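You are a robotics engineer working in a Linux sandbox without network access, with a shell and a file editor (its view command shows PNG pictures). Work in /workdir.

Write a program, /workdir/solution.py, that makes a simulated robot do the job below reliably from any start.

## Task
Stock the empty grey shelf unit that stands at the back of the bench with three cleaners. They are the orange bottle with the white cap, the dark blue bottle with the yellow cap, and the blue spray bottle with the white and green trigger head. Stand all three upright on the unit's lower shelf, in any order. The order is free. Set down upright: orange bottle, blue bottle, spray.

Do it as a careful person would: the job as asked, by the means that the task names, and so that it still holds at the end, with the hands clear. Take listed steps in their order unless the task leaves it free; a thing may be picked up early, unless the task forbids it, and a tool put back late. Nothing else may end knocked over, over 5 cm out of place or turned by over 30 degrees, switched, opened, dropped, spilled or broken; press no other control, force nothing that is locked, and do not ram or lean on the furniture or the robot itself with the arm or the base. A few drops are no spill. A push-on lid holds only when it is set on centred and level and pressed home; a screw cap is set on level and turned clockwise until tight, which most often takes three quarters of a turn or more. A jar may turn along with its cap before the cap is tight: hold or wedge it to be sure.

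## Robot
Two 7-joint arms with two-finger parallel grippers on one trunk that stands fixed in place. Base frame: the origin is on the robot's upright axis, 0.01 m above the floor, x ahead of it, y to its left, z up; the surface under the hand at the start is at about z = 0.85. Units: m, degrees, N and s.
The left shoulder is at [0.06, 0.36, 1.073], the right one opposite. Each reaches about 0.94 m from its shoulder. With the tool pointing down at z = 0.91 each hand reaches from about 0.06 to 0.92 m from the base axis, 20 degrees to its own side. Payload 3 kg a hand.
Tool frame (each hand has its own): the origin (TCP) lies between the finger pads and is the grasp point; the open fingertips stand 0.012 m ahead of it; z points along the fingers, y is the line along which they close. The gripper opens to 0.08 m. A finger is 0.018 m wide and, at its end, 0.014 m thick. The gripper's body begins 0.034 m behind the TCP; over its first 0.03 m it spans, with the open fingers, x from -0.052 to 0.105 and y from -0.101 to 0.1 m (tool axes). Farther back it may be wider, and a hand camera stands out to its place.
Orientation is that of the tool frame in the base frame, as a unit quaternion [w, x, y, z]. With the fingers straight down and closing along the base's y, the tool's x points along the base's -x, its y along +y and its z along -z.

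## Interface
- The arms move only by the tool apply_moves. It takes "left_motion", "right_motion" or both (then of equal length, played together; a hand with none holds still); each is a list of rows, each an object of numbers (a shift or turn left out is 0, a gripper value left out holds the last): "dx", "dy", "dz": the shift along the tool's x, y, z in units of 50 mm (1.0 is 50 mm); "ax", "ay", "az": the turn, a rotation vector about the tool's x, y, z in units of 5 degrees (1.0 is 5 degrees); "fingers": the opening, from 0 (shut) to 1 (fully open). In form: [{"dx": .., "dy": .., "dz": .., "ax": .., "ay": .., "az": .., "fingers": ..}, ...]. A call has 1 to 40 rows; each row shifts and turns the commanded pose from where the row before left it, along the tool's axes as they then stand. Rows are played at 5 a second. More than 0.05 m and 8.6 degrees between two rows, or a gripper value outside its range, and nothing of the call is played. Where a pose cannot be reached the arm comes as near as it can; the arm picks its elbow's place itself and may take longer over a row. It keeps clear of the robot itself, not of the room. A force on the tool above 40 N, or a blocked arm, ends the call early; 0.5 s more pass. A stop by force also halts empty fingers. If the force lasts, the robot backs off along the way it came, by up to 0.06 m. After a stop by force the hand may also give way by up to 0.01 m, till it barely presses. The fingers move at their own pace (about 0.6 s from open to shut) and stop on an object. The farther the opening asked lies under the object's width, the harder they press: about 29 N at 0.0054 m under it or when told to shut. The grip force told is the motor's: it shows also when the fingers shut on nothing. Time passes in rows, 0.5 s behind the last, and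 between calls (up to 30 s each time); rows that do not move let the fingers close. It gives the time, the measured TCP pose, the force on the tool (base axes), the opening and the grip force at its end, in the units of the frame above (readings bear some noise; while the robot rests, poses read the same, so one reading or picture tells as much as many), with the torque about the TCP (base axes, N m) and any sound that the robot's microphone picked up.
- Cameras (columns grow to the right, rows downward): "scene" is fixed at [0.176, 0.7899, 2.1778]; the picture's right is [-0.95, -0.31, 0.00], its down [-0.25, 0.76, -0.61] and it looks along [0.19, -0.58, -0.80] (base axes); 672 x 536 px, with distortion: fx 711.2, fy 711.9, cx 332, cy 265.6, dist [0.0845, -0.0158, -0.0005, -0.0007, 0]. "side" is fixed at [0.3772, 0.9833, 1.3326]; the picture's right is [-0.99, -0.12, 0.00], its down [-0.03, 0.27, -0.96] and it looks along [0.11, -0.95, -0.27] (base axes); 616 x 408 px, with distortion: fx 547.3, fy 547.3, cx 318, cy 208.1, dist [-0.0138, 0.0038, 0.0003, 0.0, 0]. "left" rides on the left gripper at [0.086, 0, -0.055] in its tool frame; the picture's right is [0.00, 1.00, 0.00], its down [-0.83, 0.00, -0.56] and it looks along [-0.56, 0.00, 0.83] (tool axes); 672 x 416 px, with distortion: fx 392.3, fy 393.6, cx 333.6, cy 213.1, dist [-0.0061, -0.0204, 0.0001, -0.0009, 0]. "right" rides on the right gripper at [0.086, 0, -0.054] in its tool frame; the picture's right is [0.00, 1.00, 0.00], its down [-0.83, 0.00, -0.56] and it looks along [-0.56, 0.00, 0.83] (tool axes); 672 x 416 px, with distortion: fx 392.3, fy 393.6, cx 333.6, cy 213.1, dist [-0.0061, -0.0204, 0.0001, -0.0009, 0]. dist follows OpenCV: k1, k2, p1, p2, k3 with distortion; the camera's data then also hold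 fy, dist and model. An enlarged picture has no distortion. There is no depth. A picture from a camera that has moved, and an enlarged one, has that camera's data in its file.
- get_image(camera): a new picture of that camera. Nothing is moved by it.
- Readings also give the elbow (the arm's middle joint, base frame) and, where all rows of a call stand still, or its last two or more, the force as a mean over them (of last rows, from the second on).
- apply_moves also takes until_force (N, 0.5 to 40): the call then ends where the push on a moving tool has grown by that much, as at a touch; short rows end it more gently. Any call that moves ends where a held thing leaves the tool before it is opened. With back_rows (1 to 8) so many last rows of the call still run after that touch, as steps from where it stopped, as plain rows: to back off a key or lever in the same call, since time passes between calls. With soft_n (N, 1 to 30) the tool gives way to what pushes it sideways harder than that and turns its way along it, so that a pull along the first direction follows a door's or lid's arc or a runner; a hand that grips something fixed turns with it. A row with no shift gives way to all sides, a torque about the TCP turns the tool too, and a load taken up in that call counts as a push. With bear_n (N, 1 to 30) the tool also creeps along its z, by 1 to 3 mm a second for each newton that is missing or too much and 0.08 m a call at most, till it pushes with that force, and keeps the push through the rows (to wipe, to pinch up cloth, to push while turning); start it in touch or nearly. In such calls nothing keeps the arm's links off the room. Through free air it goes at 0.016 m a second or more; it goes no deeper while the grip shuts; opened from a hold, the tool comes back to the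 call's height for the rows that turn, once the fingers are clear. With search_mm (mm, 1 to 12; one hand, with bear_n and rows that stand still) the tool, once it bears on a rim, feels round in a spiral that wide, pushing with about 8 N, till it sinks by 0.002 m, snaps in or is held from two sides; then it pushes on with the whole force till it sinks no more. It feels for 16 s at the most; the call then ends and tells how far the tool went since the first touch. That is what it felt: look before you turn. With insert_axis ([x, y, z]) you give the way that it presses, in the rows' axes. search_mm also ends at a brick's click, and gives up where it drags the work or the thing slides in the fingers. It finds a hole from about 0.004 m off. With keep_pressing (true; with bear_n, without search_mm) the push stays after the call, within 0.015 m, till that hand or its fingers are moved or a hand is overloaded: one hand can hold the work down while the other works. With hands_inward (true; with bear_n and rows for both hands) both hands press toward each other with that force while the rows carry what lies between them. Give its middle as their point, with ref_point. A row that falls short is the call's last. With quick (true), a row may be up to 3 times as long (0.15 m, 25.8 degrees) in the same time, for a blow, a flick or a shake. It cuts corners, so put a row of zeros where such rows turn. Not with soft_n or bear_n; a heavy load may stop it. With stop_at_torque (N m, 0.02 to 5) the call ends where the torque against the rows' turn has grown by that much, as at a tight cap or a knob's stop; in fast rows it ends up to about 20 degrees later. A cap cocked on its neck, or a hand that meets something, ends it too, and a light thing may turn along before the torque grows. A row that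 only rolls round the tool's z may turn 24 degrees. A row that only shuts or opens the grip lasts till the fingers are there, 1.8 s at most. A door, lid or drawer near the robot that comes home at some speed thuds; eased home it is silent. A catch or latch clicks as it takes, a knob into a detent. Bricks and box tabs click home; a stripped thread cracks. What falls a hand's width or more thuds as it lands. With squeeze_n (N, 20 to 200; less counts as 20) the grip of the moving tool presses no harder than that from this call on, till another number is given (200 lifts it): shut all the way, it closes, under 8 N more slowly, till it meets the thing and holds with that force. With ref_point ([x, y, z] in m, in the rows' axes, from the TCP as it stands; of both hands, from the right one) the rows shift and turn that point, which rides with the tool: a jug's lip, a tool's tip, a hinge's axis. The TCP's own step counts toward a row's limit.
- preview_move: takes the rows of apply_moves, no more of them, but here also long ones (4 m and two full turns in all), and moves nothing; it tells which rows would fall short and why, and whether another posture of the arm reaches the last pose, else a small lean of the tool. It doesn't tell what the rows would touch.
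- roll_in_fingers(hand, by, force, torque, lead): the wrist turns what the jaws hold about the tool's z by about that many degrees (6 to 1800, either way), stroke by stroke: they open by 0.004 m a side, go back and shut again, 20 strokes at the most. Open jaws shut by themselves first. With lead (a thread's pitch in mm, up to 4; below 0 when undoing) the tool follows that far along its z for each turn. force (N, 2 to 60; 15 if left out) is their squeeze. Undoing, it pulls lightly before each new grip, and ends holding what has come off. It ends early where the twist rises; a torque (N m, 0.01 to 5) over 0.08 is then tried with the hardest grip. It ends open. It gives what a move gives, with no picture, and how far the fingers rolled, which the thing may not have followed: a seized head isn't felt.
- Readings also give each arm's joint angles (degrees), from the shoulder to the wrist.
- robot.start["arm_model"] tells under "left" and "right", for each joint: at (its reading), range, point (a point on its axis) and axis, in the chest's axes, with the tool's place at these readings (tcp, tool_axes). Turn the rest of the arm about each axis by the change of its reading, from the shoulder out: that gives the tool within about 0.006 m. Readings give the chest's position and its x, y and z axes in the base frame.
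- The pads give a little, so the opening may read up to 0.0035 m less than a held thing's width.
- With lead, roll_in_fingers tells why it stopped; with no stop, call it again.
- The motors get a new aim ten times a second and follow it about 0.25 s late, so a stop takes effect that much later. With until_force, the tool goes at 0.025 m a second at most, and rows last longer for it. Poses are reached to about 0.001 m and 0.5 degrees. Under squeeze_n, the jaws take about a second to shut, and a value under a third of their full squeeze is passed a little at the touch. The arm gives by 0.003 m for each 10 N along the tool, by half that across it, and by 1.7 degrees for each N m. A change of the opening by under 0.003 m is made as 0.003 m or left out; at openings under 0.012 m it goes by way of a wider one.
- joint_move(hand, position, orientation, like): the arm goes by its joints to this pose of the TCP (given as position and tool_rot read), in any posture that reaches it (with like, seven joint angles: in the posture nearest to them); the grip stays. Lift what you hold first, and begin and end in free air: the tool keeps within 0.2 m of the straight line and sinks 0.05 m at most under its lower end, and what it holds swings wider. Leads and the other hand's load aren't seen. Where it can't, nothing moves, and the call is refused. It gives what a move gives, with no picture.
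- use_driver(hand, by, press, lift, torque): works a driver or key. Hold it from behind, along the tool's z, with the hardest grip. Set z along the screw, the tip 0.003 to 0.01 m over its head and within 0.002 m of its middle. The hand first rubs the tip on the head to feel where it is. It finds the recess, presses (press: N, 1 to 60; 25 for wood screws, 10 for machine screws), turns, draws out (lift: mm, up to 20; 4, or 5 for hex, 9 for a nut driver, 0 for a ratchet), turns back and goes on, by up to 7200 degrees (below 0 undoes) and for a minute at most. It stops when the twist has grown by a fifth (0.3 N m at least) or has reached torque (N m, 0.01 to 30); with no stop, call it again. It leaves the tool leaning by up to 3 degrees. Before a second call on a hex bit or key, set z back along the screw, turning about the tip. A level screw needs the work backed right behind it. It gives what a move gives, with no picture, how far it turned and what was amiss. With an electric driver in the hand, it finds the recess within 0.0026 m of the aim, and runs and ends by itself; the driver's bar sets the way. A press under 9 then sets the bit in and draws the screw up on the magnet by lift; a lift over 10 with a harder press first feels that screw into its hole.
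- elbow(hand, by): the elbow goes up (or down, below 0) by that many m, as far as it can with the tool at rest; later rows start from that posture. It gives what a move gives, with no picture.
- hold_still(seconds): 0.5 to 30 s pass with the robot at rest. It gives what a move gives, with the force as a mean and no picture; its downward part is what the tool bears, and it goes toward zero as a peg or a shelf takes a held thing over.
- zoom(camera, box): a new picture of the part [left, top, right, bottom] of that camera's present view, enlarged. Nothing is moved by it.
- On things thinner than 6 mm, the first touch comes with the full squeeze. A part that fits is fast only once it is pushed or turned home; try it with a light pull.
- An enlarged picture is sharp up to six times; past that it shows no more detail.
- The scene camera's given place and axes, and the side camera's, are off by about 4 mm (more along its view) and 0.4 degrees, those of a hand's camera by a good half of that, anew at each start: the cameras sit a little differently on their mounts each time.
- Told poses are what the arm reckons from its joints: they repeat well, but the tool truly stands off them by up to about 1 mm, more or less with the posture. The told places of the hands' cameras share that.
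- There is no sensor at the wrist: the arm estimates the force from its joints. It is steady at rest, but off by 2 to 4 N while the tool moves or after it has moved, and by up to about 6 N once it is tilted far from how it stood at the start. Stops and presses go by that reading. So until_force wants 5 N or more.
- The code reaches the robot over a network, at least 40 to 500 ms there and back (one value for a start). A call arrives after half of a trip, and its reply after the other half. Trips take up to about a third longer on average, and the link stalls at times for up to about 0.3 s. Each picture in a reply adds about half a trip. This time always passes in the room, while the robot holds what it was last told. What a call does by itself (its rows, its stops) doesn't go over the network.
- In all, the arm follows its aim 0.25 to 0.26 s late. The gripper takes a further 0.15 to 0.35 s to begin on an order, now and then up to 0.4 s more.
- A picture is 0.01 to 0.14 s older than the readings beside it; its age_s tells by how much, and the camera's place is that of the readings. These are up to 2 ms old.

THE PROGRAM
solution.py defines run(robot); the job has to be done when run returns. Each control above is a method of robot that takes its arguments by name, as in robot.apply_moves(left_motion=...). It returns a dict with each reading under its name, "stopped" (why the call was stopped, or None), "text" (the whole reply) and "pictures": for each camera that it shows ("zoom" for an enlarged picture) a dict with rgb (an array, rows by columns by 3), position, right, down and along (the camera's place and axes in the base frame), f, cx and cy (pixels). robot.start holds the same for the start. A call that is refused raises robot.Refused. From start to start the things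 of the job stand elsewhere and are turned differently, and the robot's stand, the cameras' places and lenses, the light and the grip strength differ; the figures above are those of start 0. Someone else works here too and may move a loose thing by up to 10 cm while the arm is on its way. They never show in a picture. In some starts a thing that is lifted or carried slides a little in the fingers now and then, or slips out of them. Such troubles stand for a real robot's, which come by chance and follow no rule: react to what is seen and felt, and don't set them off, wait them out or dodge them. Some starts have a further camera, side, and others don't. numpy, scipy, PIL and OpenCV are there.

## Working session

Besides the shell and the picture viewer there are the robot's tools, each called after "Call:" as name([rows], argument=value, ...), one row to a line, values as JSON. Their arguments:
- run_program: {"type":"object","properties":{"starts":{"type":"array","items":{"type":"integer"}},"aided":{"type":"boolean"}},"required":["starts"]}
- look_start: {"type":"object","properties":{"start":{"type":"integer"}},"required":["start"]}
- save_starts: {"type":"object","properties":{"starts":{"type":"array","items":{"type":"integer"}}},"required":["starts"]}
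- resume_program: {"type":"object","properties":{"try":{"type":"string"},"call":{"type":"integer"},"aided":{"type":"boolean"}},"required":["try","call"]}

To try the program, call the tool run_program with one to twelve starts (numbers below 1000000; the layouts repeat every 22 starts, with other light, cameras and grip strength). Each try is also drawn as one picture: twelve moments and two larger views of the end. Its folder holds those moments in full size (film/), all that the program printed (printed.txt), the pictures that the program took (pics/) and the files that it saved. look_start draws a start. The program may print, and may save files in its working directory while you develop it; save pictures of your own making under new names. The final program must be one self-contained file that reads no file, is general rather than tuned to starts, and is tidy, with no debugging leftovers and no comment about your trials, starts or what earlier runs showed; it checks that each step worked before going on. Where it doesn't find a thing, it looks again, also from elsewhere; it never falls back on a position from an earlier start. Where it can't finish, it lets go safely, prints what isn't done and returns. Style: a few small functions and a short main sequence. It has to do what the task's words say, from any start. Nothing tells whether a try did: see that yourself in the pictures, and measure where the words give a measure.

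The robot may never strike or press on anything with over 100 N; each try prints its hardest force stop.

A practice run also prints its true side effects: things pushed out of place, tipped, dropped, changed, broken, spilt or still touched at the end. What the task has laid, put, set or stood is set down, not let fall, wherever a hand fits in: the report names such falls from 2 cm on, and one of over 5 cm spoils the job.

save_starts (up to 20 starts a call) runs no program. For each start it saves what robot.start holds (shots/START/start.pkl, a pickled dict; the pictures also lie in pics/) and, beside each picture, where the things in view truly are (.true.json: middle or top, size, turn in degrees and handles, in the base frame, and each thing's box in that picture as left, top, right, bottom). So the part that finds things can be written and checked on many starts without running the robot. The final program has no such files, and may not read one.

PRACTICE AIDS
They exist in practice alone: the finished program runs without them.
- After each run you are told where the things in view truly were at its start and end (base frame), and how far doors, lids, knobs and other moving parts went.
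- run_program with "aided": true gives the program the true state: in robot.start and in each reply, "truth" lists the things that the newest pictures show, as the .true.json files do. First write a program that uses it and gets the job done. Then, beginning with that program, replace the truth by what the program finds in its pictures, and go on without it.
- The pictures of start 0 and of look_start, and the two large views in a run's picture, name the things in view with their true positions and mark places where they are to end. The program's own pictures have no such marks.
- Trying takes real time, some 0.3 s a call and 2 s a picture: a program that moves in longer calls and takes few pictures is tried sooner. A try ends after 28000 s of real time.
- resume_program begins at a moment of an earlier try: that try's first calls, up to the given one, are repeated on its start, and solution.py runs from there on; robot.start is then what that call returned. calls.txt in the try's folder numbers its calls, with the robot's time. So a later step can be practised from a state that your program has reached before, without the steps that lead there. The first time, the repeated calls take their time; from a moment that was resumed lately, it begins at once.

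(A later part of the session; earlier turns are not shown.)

```bash
cd /workdir; cat dev/motion.py; cat dev/aided_main.py
```

```text
import itertools
from collections import namedtuple

import cv2
import numpy as np
from scipy.spatial.transform import Rotation

HANDS = {"left": 1, "right": -1}
UP = np.array([0.0, 0.0, 1.0])

# A grip: height over the foot, stand-off from the axis, dip of the tool, headings against the bottle's wide
# side, width between the pads, and a penalty. Grips on the flat faces fit under the upper board.
Grip = namedtuple("Grip", "height standoff dip headings width penalty")
ALONG, ACROSS, ROUND = (0, 180), (70, 90, 110, 250, 270, 290), tuple(range(0, 360, 30))
BOTTLES = {
    "orange bottle": dict(
        boxes=[((0, 0, .099), (.044, .023, .099)), ((0, 0, .215), (.019, .019, .015))],
        faces=[Grip(.160, .019, 22, ALONG, .045, 0), Grip(.168, .020, 35, ALONG, .045, .1)],
        others=[Grip(.210, 0, 90, ROUND, .037, .1), Grip(.210, 0, 65, ROUND, .037, .2), Grip(.212, 0, 40, ROUND, .037, .4)]),
    "blue bottle": dict(
        boxes=[((0, 0, .07), (.04, .023, .07)), ((0, 0, .178), (.022, .016, .038))],
        faces=[Grip(.112, .013, 22, ALONG, .043, 0), Grip(.112, .020, 35, ALONG, .043, .1)],
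        others=[Grip(.188, 0, 90, ROUND, .029, .2), Grip(.187, 0, 65, ROUND, .029, .2), Grip(.184, 0, 40, ROUND, .029, .3)]),
    "spray": dict(
        boxes=[((0, 0, .095), (.042, .024, .095)), ((-.008, 0, .224), (.051, .016, .034))],
        faces=[Grip(.108, .016, 22, ALONG, .045, 0), Grip(.105, .023, 35, ALONG, .045, .1)],
        others=[Grip(.239, 0, 90, ALONG, .024, .1), Grip(.243, 0, 65, ALONG, .024, .2), Grip(.162, .004, 18, ACROSS, .042, .5)]),
}
# Shelf unit in its own frame: origin on the lower board's middle, x inward, y to the left.
LOWER, HEADROOM, TOP, FRONT, BACK, SIDE = 0.07, 0.308, 0.43, -0.08, 0.085, 0.292
SLOTS = (-0.125, 0.0, 0.125)
LIFTS = ((0.03, 0), (0.15, 1.5), (0.29, 3))

HAND_BALLS = np.array(
    [(0, y, z, r) for y in (-.08, -.04, 0, .04, .08) for z, r in ((-.055, .023), (-.078, .028))]
    + [(0, s * y, z, .014) for s in (-1, 1) for y, z in ((.047, 0), (.053, -.02))]
    + [(.09, 0, -.066, .023), (.05, 0, -.085, .02), (-.036, 0, -.054, .021), (-.036, 0, -.076, .021)]
    + [(0, 0, z, .048) for z in (-.125, -.165, -.205, -.25)] + [(0, -.055, -.12, .035)])


def spin(degrees):
    c, s = np.cos(np.radians(degrees)), np.sin(np.radians(degrees))
    return np.array([[c, -s, 0], [s, c, 0], [0, 0, 1]])


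def wrap(degrees):
    return (degrees + 180) % 360 - 180


def tool_axes(poses):
    """Tool axes of poses (x, y, z, heading, dip): the fingers always close along a level line."""
    h, d = np.radians(poses[..., 3]), np.radians(poses[..., 4])
    z = np.stack([np.cos(h) * np.cos(d), np.sin(h) * np.cos(d), -np.sin(d)], -1)
    y = np.stack([-np.sin(h), np.cos(h), 0 * h], -1)
    return np.stack([np.cross(y, z), y, z], -1)


def between(keys, step=0.03, turn=6.0):
    poses = [np.array(keys[0], float)]
    for a, b in zip(keys, keys[1:]):
        n = max(np.linalg.norm(b[:3] - a[:3]) / step, np.linalg.norm(b[3:] - a[3:]) / turn, 1)
        poses += list(np.linspace(a, b, int(np.ceil(n)) + 1)[1:])
    return np.array(poses)


class Arm:
    def __init__(self, start, hand):
        model = start["arm_model"][hand]
        self.zero, self.limits = np.radians(model["at"]), np.radians(model["range"])
        self.points = np.array(model["point"]) + start["chest position"]
        self.axes = np.array(model["axis"]) / np.linalg.norm(model["axis"], axis=1, keepdims=True)
        self.tcp, self.tool = np.add(model["tcp"], start["chest position"]), np.array(model["tool_axes"]).T

    def forward(self, q):
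        turns = Rotation.from_rotvec(self.axes * (q - self.zero)[:, None]).as_matrix()
        R, t, points, axes = np.eye(3), np.zeros(3), [], []
        for point, axis, turn in zip(self.points, self.axes, turns):
            points.append(R @ point + t)
            axes.append(R @ axis)
            R = R @ turn
            t = points[-1] - R @ point
        return R @ self.tcp + t, R @ self.tool, np.array(points), np.array(axes)

    def follow(self, q, poses):
        """Joint angles along the poses, or None where a joint nears its limit or the reach ends."""
        track = []
        for pose, aim in zip(poses, tool_axes(poses)):
            for _ in range(8):
                p, R, points, axes = self.forward(q)
                error = np.r_[pose[:3] - p, 0.3 * cv2.Rodrigues(aim @ R.T)[0].ravel()]
                if np.linalg.norm(error) < 0.002:
                    break
                J = np.c_[np.cross(axes, p - points), 0.3 * axes].T
                q = q + J.T @ np.linalg.solve(J @ J.T + 1e-4 * np.eye(6), error)
            else:
                return None
            room = np.degrees(np.minimum(q - self.limits[:, 0], self.limits[:, 1] - q))
            if room.min() < 6 or np.degrees(q[3]) < 38:
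                return None
            track.append(q)
        return np.array(track)

    def balls(self, q):
        _, _, points, axes = self.forward(q)
        elbow, wrist = points[3], points[5]
        out = [(*(wrist + s * axes[5]), 0.058) for s in (-0.06, 0, 0.06)]
        out += [(*p, 0.08) for p in np.linspace(wrist, elbow, 6)[1:]]
        return np.array(out)


def placed(balls, positions, axes):
    """Balls (x, y, z, radius) of a moving frame, at all of its poses."""
    middles = positions[:, None] + balls[:, :3] @ axes.transpose(0, 2, 1)
    return np.c_[middles.reshape(-1, 3), np.tile(balls[:, 3], len(positions))]


def clearance(balls, boxes):
    least = np.inf
    for middle, axes, half in boxes:
        q = np.abs((balls[:, :3] - middle) @ axes) - half
        least = min(least, (np.linalg.norm(np.maximum(q, 0), axis=1) + np.minimum(q.max(1), 0) - balls[:, 3]).min())
    return least


def bottle_boxes(name, place):
    foot, axes = place
    return [(foot + axes @ middle, axes, np.array(half)) for middle, half in BOTTLES[name]["boxes"]]


def bottle_balls(name):
    return np.array([(m[0] + x, 0, m[2] + z, h[1]) for m, h in BOTTLES[name]["boxes"]
                     for x in np.linspace(-1, 1, 3) * (h[0] - h[1]) for z in np.linspace(-1, 1, 4) * max(h[2] - h[1], 0)])


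def room_boxes(shelf):
    origin, axes = shelf
    spans = [((-0.72, 0.3), (-2, 0.34), (-0.2, -LOWER)),            # bench
             ((FRONT, BACK), (-SIDE, SIDE), (-LOWER, 0)),
             ((FRONT, BACK), (-SIDE, SIDE), (HEADROOM, TOP)),
             ((FRONT, BACK), (SIDE, SIDE + .01), (-LOWER, TOP)),
             ((FRONT, BACK), (-SIDE - .01, -SIDE), (-LOWER, TOP)),
             ((BACK, 0.3), (-2, 2), (-1, 1)),
             ((-0.5, 0.3), (0.55, 2), (-1, 1)),
             ((-0.25, 0.1), (-0.7, -0.41), (-LOWER, 0.15))]
    return [(origin + axes @ np.mean(s, 1), axes, np.ptp(s, axis=1) / 2) for s in spans]


def heading_of(axes):
    return np.degrees(np.arctan2(axes[1, 0], axes[0, 0]))


def park(hand):
    return np.array([0.30, 0.33 * HANDS[hand], 1.45, -20 * HANDS[hand], 100.0])


def shifted(pose, ahead=0.0, up=0.0, along=0.0):
    return pose + np.r_[spin(pose[3])[:, 0] * ahead + UP * up + tool_axes(pose)[:, 2] * along, 0, 0]


def grip_pose(foot, heading, grip):
    return shifted(np.r_[foot, heading, grip.dip], -grip.standoff, grip.height)


def backed_off(pose):
    return shifted(pose, along=-0.07) if pose[4] > 38 else shifted(pose, -0.07, 0.005)


def takes(place, hand, grip):
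    for turn in grip.headings:
        heading = wrap(heading_of(place[1]) + turn + 45 * HANDS[hand]) - 45 * HANDS[hand]
        if -135 < heading * HANDS[hand] < 75:
            yield grip_pose(place[0], heading, grip), grip.penalty + 0.3 * abs(np.sin(np.radians(turn)))


def shelvings(name, place, shelf, slots, hands=HANDS):
    """Ways to take a standing bottle by its flat faces and set it on the lower board."""
    out = np.r_[-shelf[1][:, 0], 0, 0]
    for hand, slot, slant, grip, (lift, risk) in itertools.product(
            hands, slots, (4, 14, 24, 34, 44), BOTTLES[name]["faces"], LIFTS[:2]):
        put = grip_pose(shelf[0] + shelf[1] @ (-0.01, slot, 0), heading_of(shelf[1]) - slant * HANDS[hand], grip)
        before = shifted(put, up=0.024) + 0.145 * out
        for take, penalty in takes(place, hand, grip):
            staged = np.r_[before[:2], take[2] + lift, take[3:]]
            cost = risk + penalty + np.linalg.norm(staged[:2] - take[:2]) + abs(put[3] - take[3]) / 400 + slant / 400
            yield dict(name=name, hand=hand, place=place, slot=slot, cost=cost, grip=grip,
                       carry=[take, shifted(take, up=lift), staged, before, shifted(put, up=0.024), put],
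                       clear=[backed_off(put), backed_off(put) + 0.08 * out])


def shifts(name, place, goal):
    """Ways to set a standing bottle down elsewhere on the bench."""
    turn = wrap(heading_of(goal[1]) - heading_of(place[1]))
    for hand, grip, (lift, risk) in itertools.product(HANDS, BOTTLES[name]["faces"] + BOTTLES[name]["others"], LIFTS):
        for take, penalty in takes(place, hand, grip):
            put = grip_pose(goal[0], take[3] + turn, grip)
            if -135 < put[3] * HANDS[hand] < 75:
                yield dict(name=name, hand=hand, place=place, slot=None, cost=risk + penalty + abs(turn) / 600, grip=grip,
                           carry=[take, shifted(take, up=lift), shifted(put, up=lift), put], clear=[backed_off(put)])


def above(pose, shelf):
    """The pose raised over the bottles, and drawn back from the shelf unit if it is near."""
    depth = (pose[:3] - shelf[0]) @ shelf[1][:, 0]
    return np.r_[pose[:2] - shelf[1][:2, 0] * max(depth + 0.22, 0), shelf[0][2] + 0.32, pose[3:]]


class Planner:
    def __init__(self, start):
        self.arms = {hand: Arm(start, hand) for hand in HANDS}
        self.rest = {}
        for hand, arm in self.arms.items():
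            here = np.r_[start[hand + "_position"], 0, 90]
            self.rest[hand] = arm.follow(arm.zero, between([here, park(hand)]))[-1]

    def works(self, move, shelf, places, clutter, margin=0.012):
        name, hand, carry = move["name"], move["hand"], move["carry"]
        room = room_boxes(shelf)
        others = clutter + [box for n, p in places.items() if n != name for box in bottle_boxes(n, p)]
        held = between(carry)
        R0 = tool_axes(carry[0])
        moved = tool_axes(held) @ R0.T
        feet = held[:, :3] + moved @ (move["place"][0] - carry[0][:3])
        load = placed(bottle_balls(name), feet, moved @ move["place"][1])
        if clearance(load, others) < margin or clearance(load, room[1:]) < -0.002:
            return False
        move["end"] = feet[-1], moved[-1] @ move["place"][1]
        move["come"] = [park(hand), above(backed_off(carry[0]), shelf), backed_off(carry[0])]
        move["leave"] = [carry[-1], *move["clear"], above(move["clear"][-1], shelf), park(hand)]
        for keys, own in ((move["come"], move["place"]), (move["leave"][1:], move["end"])):
            poses = between(keys)
            if clearance(placed(HAND_BALLS, poses[:, :3], tool_axes(poses)), bottle_boxes(name, own)) < 0.005:
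                return False
        poses = between(move["come"] + carry + move["leave"][1:])
        body = placed(HAND_BALLS, poses[:, :3], tool_axes(poses))
        if clearance(body, others + room) < margin:
            return False
        track = self.arms[hand].follow(self.rest[hand], poses)
        if track is None:
            return False
        links = np.vstack([self.arms[hand].balls(q) for q in track])
        move["track"] = track
        side = -HANDS[hand]
        other_arm = [(np.array([0.02, 0.36 * side, 1.0]), np.eye(3), np.array([0.14, 0.11, 0.5])),
                     (np.array([0.2, 0.36 * side, 1.65]), np.eye(3), np.array([0.2, 0.14, 0.22]))]
        own_base = [(np.array([0.04, -0.36 * side, 0.9]), np.eye(3), np.array([0.1, 0.1, 0.27]))]
        if clearance(np.vstack([body, links]), other_arm) < 0.02 or clearance(np.vstack([body, load]), own_base) < 0.03:
            return False
        return clearance(links, others + room + bottle_boxes(name, move["place"])[:0]) >= margin

    def first(self, moves, *world):
        return next((m for m in sorted(moves, key=lambda m: m["cost"]) if self.works(m, *world)), None)

    def next_move(self, shelf, places, todo, slots, clutter):
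        world = shelf, places, clutter
        direct = [m for n in todo for m in shelvings(n, places[n], shelf, slots)]
        move = self.first([m for m in direct if m["cost"] < 1.5], *world)
        if move:
            return move
        goals = []
        for name, hand, x, y, slant in itertools.product(todo, HANDS, (-0.2, -0.27, -0.35), (-0.14, -0.07, 0, 0.07, 0.14), (35, 55)):
            goal = shelf[0] + shelf[1] @ (x, y + np.mean(slots), -LOWER), shelf[1] @ spin(-slant * HANDS[hand])
            goals.append((np.linalg.norm(goal[0] - places[name][0]) + np.hypot(x + 0.2, y), name, hand, goal))
        useful = {}
        for limit in (1.5, 3, 4.5):
            for k, (_, name, hand, goal) in enumerate(sorted(goals, key=lambda g: g[0])):
                if k not in useful:
                    useful[k] = self.first([m for m in shelvings(name, goal, shelf, slots, [hand]) if m["cost"] < 1.5], *world)
                if useful[k]:
                    ways = [m for flip in (0, 180) for m in shifts(name, places[name], (goal[0], goal[1] @ spin(flip)))]
                    move = self.first([m for m in ways if limit - 1.5 <= m["cost"] < limit], *world)
                    if move:
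                        return move
            move = self.first([m for m in direct if limit <= m["cost"] < limit + 1.5], *world)
            if move:
                return move


def open_slots(shelf, filled):
    """The slot nearest the robot's midline comes first, then neighbours: the hand needs room on its outer side."""
    if not filled:
        return [min(SLOTS, key=lambda y: abs((shelf[0] + shelf[1] @ (0, y, 0))[1]))]
    return [y for y in SLOTS if y not in filled and min(abs(y - f) for f in filled) < 0.15]

NAMES={'orange bottle':'bathroom cleaner bottle','blue bottle':'toilet gel bottle','spray':'glass cleaner spray'}
class Rig:
    def __init__(self, robot):
        self.robot, self.now = robot, robot.start
        self.here = {h: np.r_[robot.start[h + "_position"], 0, 90] for h in HANDS}
        self.T={t['name']:t for t in robot.start['truth']}
    def rows(self, hand, poses, fingers=None):
        p = np.array(self.now[hand + "_position"])
        R = Rotation.from_quat(self.now[hand + "_tool_rot"], scalar_first=True).as_matrix()
        out = []
        for pose, A in zip(poses, tool_axes(poses)):
            v = np.r_[R.T @ (pose[:3] - p) / 0.05, Rotation.from_matrix(R.T @ A).as_rotvec(degrees=True) / 5]
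            out.append(dict(zip(("dx", "dy", "dz", "ax", "ay", "az"), map(float, v))))
            p, R = pose[:3], A
        return out
    def note(self,r):
        for t in r['truth']:
            o=self.T.get(t['name'])
            if o and 'size' in t and 'centre' in t and 'cap' not in t['name'] and np.linalg.norm(np.subtract(o['centre'],t['centre']))>0.002 and t['name']!=getattr(self,'held',None): print('   MOVED',t['name'],o['centre'],o['yaw'],'->',t['centre'],t['yaw'],t['tilt'],'t',r.get('time'))
            self.T[t['name']]=t
    def go(self, hand, keys, step=0.04, turn=7, **kw):
        poses = between([self.here[hand], *keys], step, turn)[1:]
        for i in range(0, len(poses), 40):
            self.now = self.robot.apply_moves(**{hand + "_motion": self.rows(hand, poses[i:i + 40])}, **kw)
            self.note(self.now)
            if self.now['stopped'] and 'as much as was asked' in self.now['stopped']: break
            if self.now['stopped']: print('   stopped:',self.now['stopped'], '|', [l for l in self.now['text'].split('\n') if 'sound' in l or 'hear' in l]); break
        self.here[hand] = np.r_[self.now[hand + "_position"], poses[-1][3:]]
        err=np.linalg.norm(self.here[hand][:3]-poses[-1][:3])
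        if err>0.004 and not kw: print('   short by',round(err,4))
        return self.now['stopped']
    def home(self,hand,P):
        if np.abs(np.degrees(P.rest[hand])-self.now[hand+'_joint angles']).max()>3:
            self.now=self.robot.joint_move(hand=hand,position=park(hand)[:3].tolist(),orientation=Rotation.from_matrix(tool_axes(park(hand))).as_quat(scalar_first=True).tolist(),like=np.degrees(P.rest[hand]).tolist())
            print('   homed',np.round(np.degrees(P.rest[hand])-self.now[hand+'_joint angles']))
    def fingers(self, hand, v):
        self.now = self.robot.apply_moves(**{hand + "_motion": [dict(fingers=v)]}); self.note(self.now)
    def both(self,f):
        n=max(len(between([self.here[h],f(h)],0.04,7)) for h in HANDS)
        self.now=self.robot.apply_moves(**{h+'_motion':self.rows(h,np.linspace(self.here[h],f(h),n)[1:]) for h in HANDS})
        for h in HANDS: self.here[h]=f(h)
    def look(self,cams):
        for c in cams:
            r=self.robot.get_image(camera=c); self.note(r)
    def world(self):
        T=self.T
        s=T['lower display shelf']; shelf=(np.array(s['top']),spin(s['yaw']+90))
        places={}
        for n,m in NAMES.items():
            t=T[m]; R=spin(t['yaw']); p=np.array([*t['centre'][:2],t['foot_top_z'][0]])
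            if n=='spray': p=p+R[:,0]*0.0085
            places[n]=(p,R)
        b=T['boxed bulb']
        return shelf,places,[(np.array(b['centre']),spin(b['yaw']),np.array(b['size'])/2)]
    def tell(self,what,hand,name):
        t=self.T[NAMES[name]]; r=self.now
        rel=spin(self.here[hand][3]).T@(np.array(t['centre'])-r[hand+'_position'])
        print(f"   {what:8s} t={r['time']} rel={np.round(rel*1000)} yaw={wrap(t['yaw']-self.here[hand][3]):.0f} tilt={t['tilt']} gap={r[hand+'_finger_gap']} grip={r[hand+'_grip_force']} F={r[hand+'_ft_force']}")

LOG=open('log.txt','w')
import builtins
def print(*a): builtins.print(*a,file=LOG,flush=True)
def run(robot):
    rig=Rig(robot); P=Planner(robot.start)
    for v in [(0.45,0.25,1.40,-10,70),(0.38,0.2,1.47,-10,103)]:
        rig.both(lambda h: np.array(v,float)*[1,HANDS[h],1,HANDS[h],1]); rig.look(HANDS)
    rig.both(park); rig.look(['left','right','scene'])
    todo=list(BOTTLES); filled=[]
    for _ in range(12):
        if not todo: break
        shelf,places,clutter=rig.world()
        if any(rig.T[m]['tilt']>10 for m in NAMES.values()): print('TOPPLED'); break
        m=P.next_move(shelf,places,todo,open_slots(shelf,filled),clutter)
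        if not m: print('NO PLAN'); break
        hand,name,c=m['hand'],m['name'],m['carry']
        print(name,hand,m['slot'],c[0].round(2),c[-1].round(2))
        rig.home(hand,P); rig.go(hand,m['come'][1:]); rig.look([hand])
        if np.linalg.norm(rig.world()[1][name][0]-places[name][0])>0.005:
            rig.go(hand,m['come'][1::-1]); continue
        rig.go(hand,[c[0]],0.02); rig.look([hand]); rig.held=NAMES[name]; rig.tell('at',hand,name)
        rig.fingers(hand,0); rig.tell('shut',hand,name)
        lost=False
        for k in between(c[:-1],0.1,25)[1:]:
            lost=rig.go(hand,[k],0.02,5); rig.tell('carry',hand,name)
            if lost: break
        if not lost:
            rig.look([hand])
            rig.go(hand,[shifted(c[-1],up=-0.012)],0.005,until_force=6); rig.tell('down',hand,name)
        rig.fingers(hand,1); rig.tell('open',hand,name)
        if lost:
            rig.look([hand,'scene'])
            rig.go(hand,[shifted(rig.here[hand],along=-0.07),shifted(rig.here[hand],-0.15),above(rig.here[hand],shelf),park(hand)])
        else:
            rig.go(hand,m['leave'][1:])
            if m['slot'] is not None: todo.remove(name); filled.append(m['slot'])
        rig.look(['scene']); rig.held=None
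        print('   end',rig.T[NAMES[name]]['centre'],rig.T[NAMES[name]]['tilt'])
    v=(0.45,0.25,1.40,-10,70); rig.both(lambda h: np.array(v,float)*[1,HANDS[h],1,HANDS[h],1]); rig.look(HANDS)
    print('left over',todo)
```

```bash
cd /workdir; for s in 3 8; do echo == $s; cat runs/008_start$s/log.txt; done; grep -H -E "MOVED|stopped" runs/008_start*/log.txt | cut -c1-200
```

```text
== 3
spray left None [  0.7   -0.08   1.11 -30.    65.  ] [7.10e-01 2.00e-02 1.11e+00 4.10e+01 6.50e+01]
   at       t=14.7 rel=[  -8.   -1. -113.] yaw=0 tilt=0 gap=0.0801 grip=0.1 F=[-2.0, 0.5, 0.9]
   shut     t=16.6 rel=[  -8.    1. -113.] yaw=0 tilt=0 gap=0.0241 grip=28.0 F=[-1.8, 1.0, 1.2]
   stopped: stopped in row 2 (left hand): the held thing left the tool; the commanded pose is now the measured one | []
   carry    t=17.8 rel=[  -2.    5. -144.] yaw=0 tilt=2 gap=0.0 grip=20.7 F=[-2.1, 0.0, 1.5]
   open     t=19.5 rel=[  -5.    4. -145.] yaw=0 tilt=0 gap=0.0801 grip=0.1 F=[-2.1, -0.1, 1.3]
   end [0.7, -0.075, 0.998] 0
spray left None [  0.71  -0.08   1.11 -30.    65.  ] [7.10e-01 2.00e-02 1.11e+00 4.10e+01 6.50e+01]
   short by 0.0049
   at       t=32.9 rel=[  -9.    0. -114.] yaw=0 tilt=0 gap=0.0801 grip=0.0 F=[-1.6, 0.0, 1.6]
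   shut     t=34.5 rel=[  -9.    0. -114.] yaw=0 tilt=0 gap=0.0241 grip=28.3 F=[-1.8, -0.4, 1.7]
   carry    t=35.5 rel=[  -9.    0. -114.] yaw=0 tilt=0 gap=0.0241 grip=28.0 F=[-1.6, -0.3, -4.5]
   carry    t=37.2 rel=[  -8.    1. -114.] yaw=0 tilt=0 gap=0.0241 grip=27.8 F=[-1.3, -1.4, -2.9]
   carry    t=38.8 rel=[  -8.    0. -115.] yaw=-0 tilt=0 gap=0.0241 grip=27.5 F=[-2.1, -1.4, -2.7]
   carry    t=40.4 rel=[  -9.   -0. -114.] yaw=0 tilt=0 gap=0.0241 grip=28.3 F=[-1.5, -1.3, -4.1]
   down     t=43.0 rel=[  -8.    0. -114.] yaw=0 tilt=0 gap=0.0241 grip=27.9 F=[-0.8, -0.2, -1.5]
   open     t=44.4 rel=[  -8.    0. -115.] yaw=0 tilt=0 gap=0.0801 grip=0.0 F=[-1.2, 0.0, 1.2]
   end [0.701, 0.013, 0.998] 0
spray right 0.0 [ 0.69  0.    0.97 41.   35.  ] [8.80e-01 2.00e-02 1.04e+00 5.00e+01 3.50e+01]
   at       t=56.4 rel=[15.  0. 24.] yaw=0 tilt=0 gap=0.0801 grip=0.1 F=[-1.1, -0.8, -1.0]
   shut     t=58.5 rel=[15.  0. 24.] yaw=0 tilt=0 gap=0.0442 grip=27.4 F=[-2.8, -1.9, -0.6]
   carry    t=59.9 rel=[23. -0. -2.] yaw=1 tilt=10 gap=0.0398 grip=27.8 F=[-1.9, -1.8, 2.5]
   stopped: stopped in row 3 (right hand): the held thing left the tool; the commanded pose is now the measured one | []
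   carry    t=61.3 rel=[ 39. -19. -70.] yaw=91 tilt=70 gap=0.0 grip=22.1 F=[-1.7, -0.7, -1.3]
   open     t=62.9 rel=[ 43. -19. -71.] yaw=93 tilt=70 gap=0.0795 grip=0.1 F=[0.3, -1.5, 0.1]
   end [0.783, 0.018, 0.931] 70
TOPPLED
left over ['orange bottle', 'blue bottle', 'spray']
== 8
spray right None [ 0.67 -0.2   1.11  5.   65.  ] [ 6.90e-01 -1.00e-02  1.11e+00  3.60e+01  6.50e+01]
   at       t=14.5 rel=[  -7.    0. -114.] yaw=0 tilt=0 gap=0.08 grip=0.1 F=[2.2, 0.4, 1.2]
   shut     t=16.2 rel=[  -7.    0. -114.] yaw=-1 tilt=0 gap=0.024 grip=39.9 F=[2.2, 0.7, 1.2]
   carry    t=17.2 rel=[  -7.   -1. -114.] yaw=0 tilt=0 gap=0.024 grip=39.8 F=[0.9, 0.1, -6.3]
   carry    t=18.8 rel=[  -8.   -0. -114.] yaw=-0 tilt=0 gap=0.024 grip=40.0 F=[-0.2, -1.3, -4.5]
   carry    t=20.5 rel=[  -7.   -2. -114.] yaw=0 tilt=0 gap=0.024 grip=39.9 F=[1.8, -0.2, -4.4]
   down     t=22.9 rel=[  -8.   -1. -114.] yaw=0 tilt=0 gap=0.024 grip=40.0 F=[1.4, 0.1, -0.6]
   open     t=24.5 rel=[  -8.   -1. -115.] yaw=0 tilt=0 gap=0.08 grip=0.0 F=[0.9, -0.1, 2.3]
   end [0.686, -0.015, 0.992] 0
spray right 0.0 [ 6.7e-01 -2.0e-02  9.7e-01  3.6e+01  3.5e+01] [ 8.60e-01 -2.00e-02  1.04e+00  3.50e+01  3.50e+01]
   homed [ 2.  0. -1.  0. -1.  0.  1.]
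   short by 0.0042
   at       t=36.6 rel=[14.  0. 24.] yaw=0 tilt=0 gap=0.08 grip=0.1 F=[0.2, 1.1, -0.3]
   shut     t=38.7 rel=[14. -0. 24.] yaw=0 tilt=0 gap=0.0444 grip=40.2 F=[0.8, 1.2, 0.1]
   carry    t=39.7 rel=[14.  0. 24.] yaw=0 tilt=1 gap=0.0444 grip=40.2 F=[1.8, 0.2, -6.2]
   stopped: stopped in row 3 (right hand): the held thing left the tool; the commanded pose is now the measured one | []
   carry    t=41.1 rel=[ 55. -33. -59.] yaw=77 tilt=65 gap=0.0264 grip=0.0 F=[-0.3, 1.1, -0.8]
   open     t=42.5 rel=[ 40. -13. -73.] yaw=84 tilt=70 gap=0.0796 grip=0.0 F=[-0.2, 1.6, -0.4]
   end [0.758, -0.009, 0.926] 70
TOPPLED
left over ['orange bottle', 'blue bottle', 'spray']
runs/008_start3/log.txt:   stopped: stopped in row 2 (left hand): the held thing left the tool; the commanded pose is now the measured one | []
runs/008_start3/log.txt:   stopped: stopped in row 3 (right hand): the held thing left the tool; the commanded pose is now the measured one | []
runs/008_start6/log.txt:   stopped: stopped in row 2 (right hand): the held thing left the tool; the commanded pose is now the measured one | []
runs/008_start8/log.txt:   stopped: stopped in row 3 (right hand): the held thing left the tool; the commanded pose is now the measured one | []
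```

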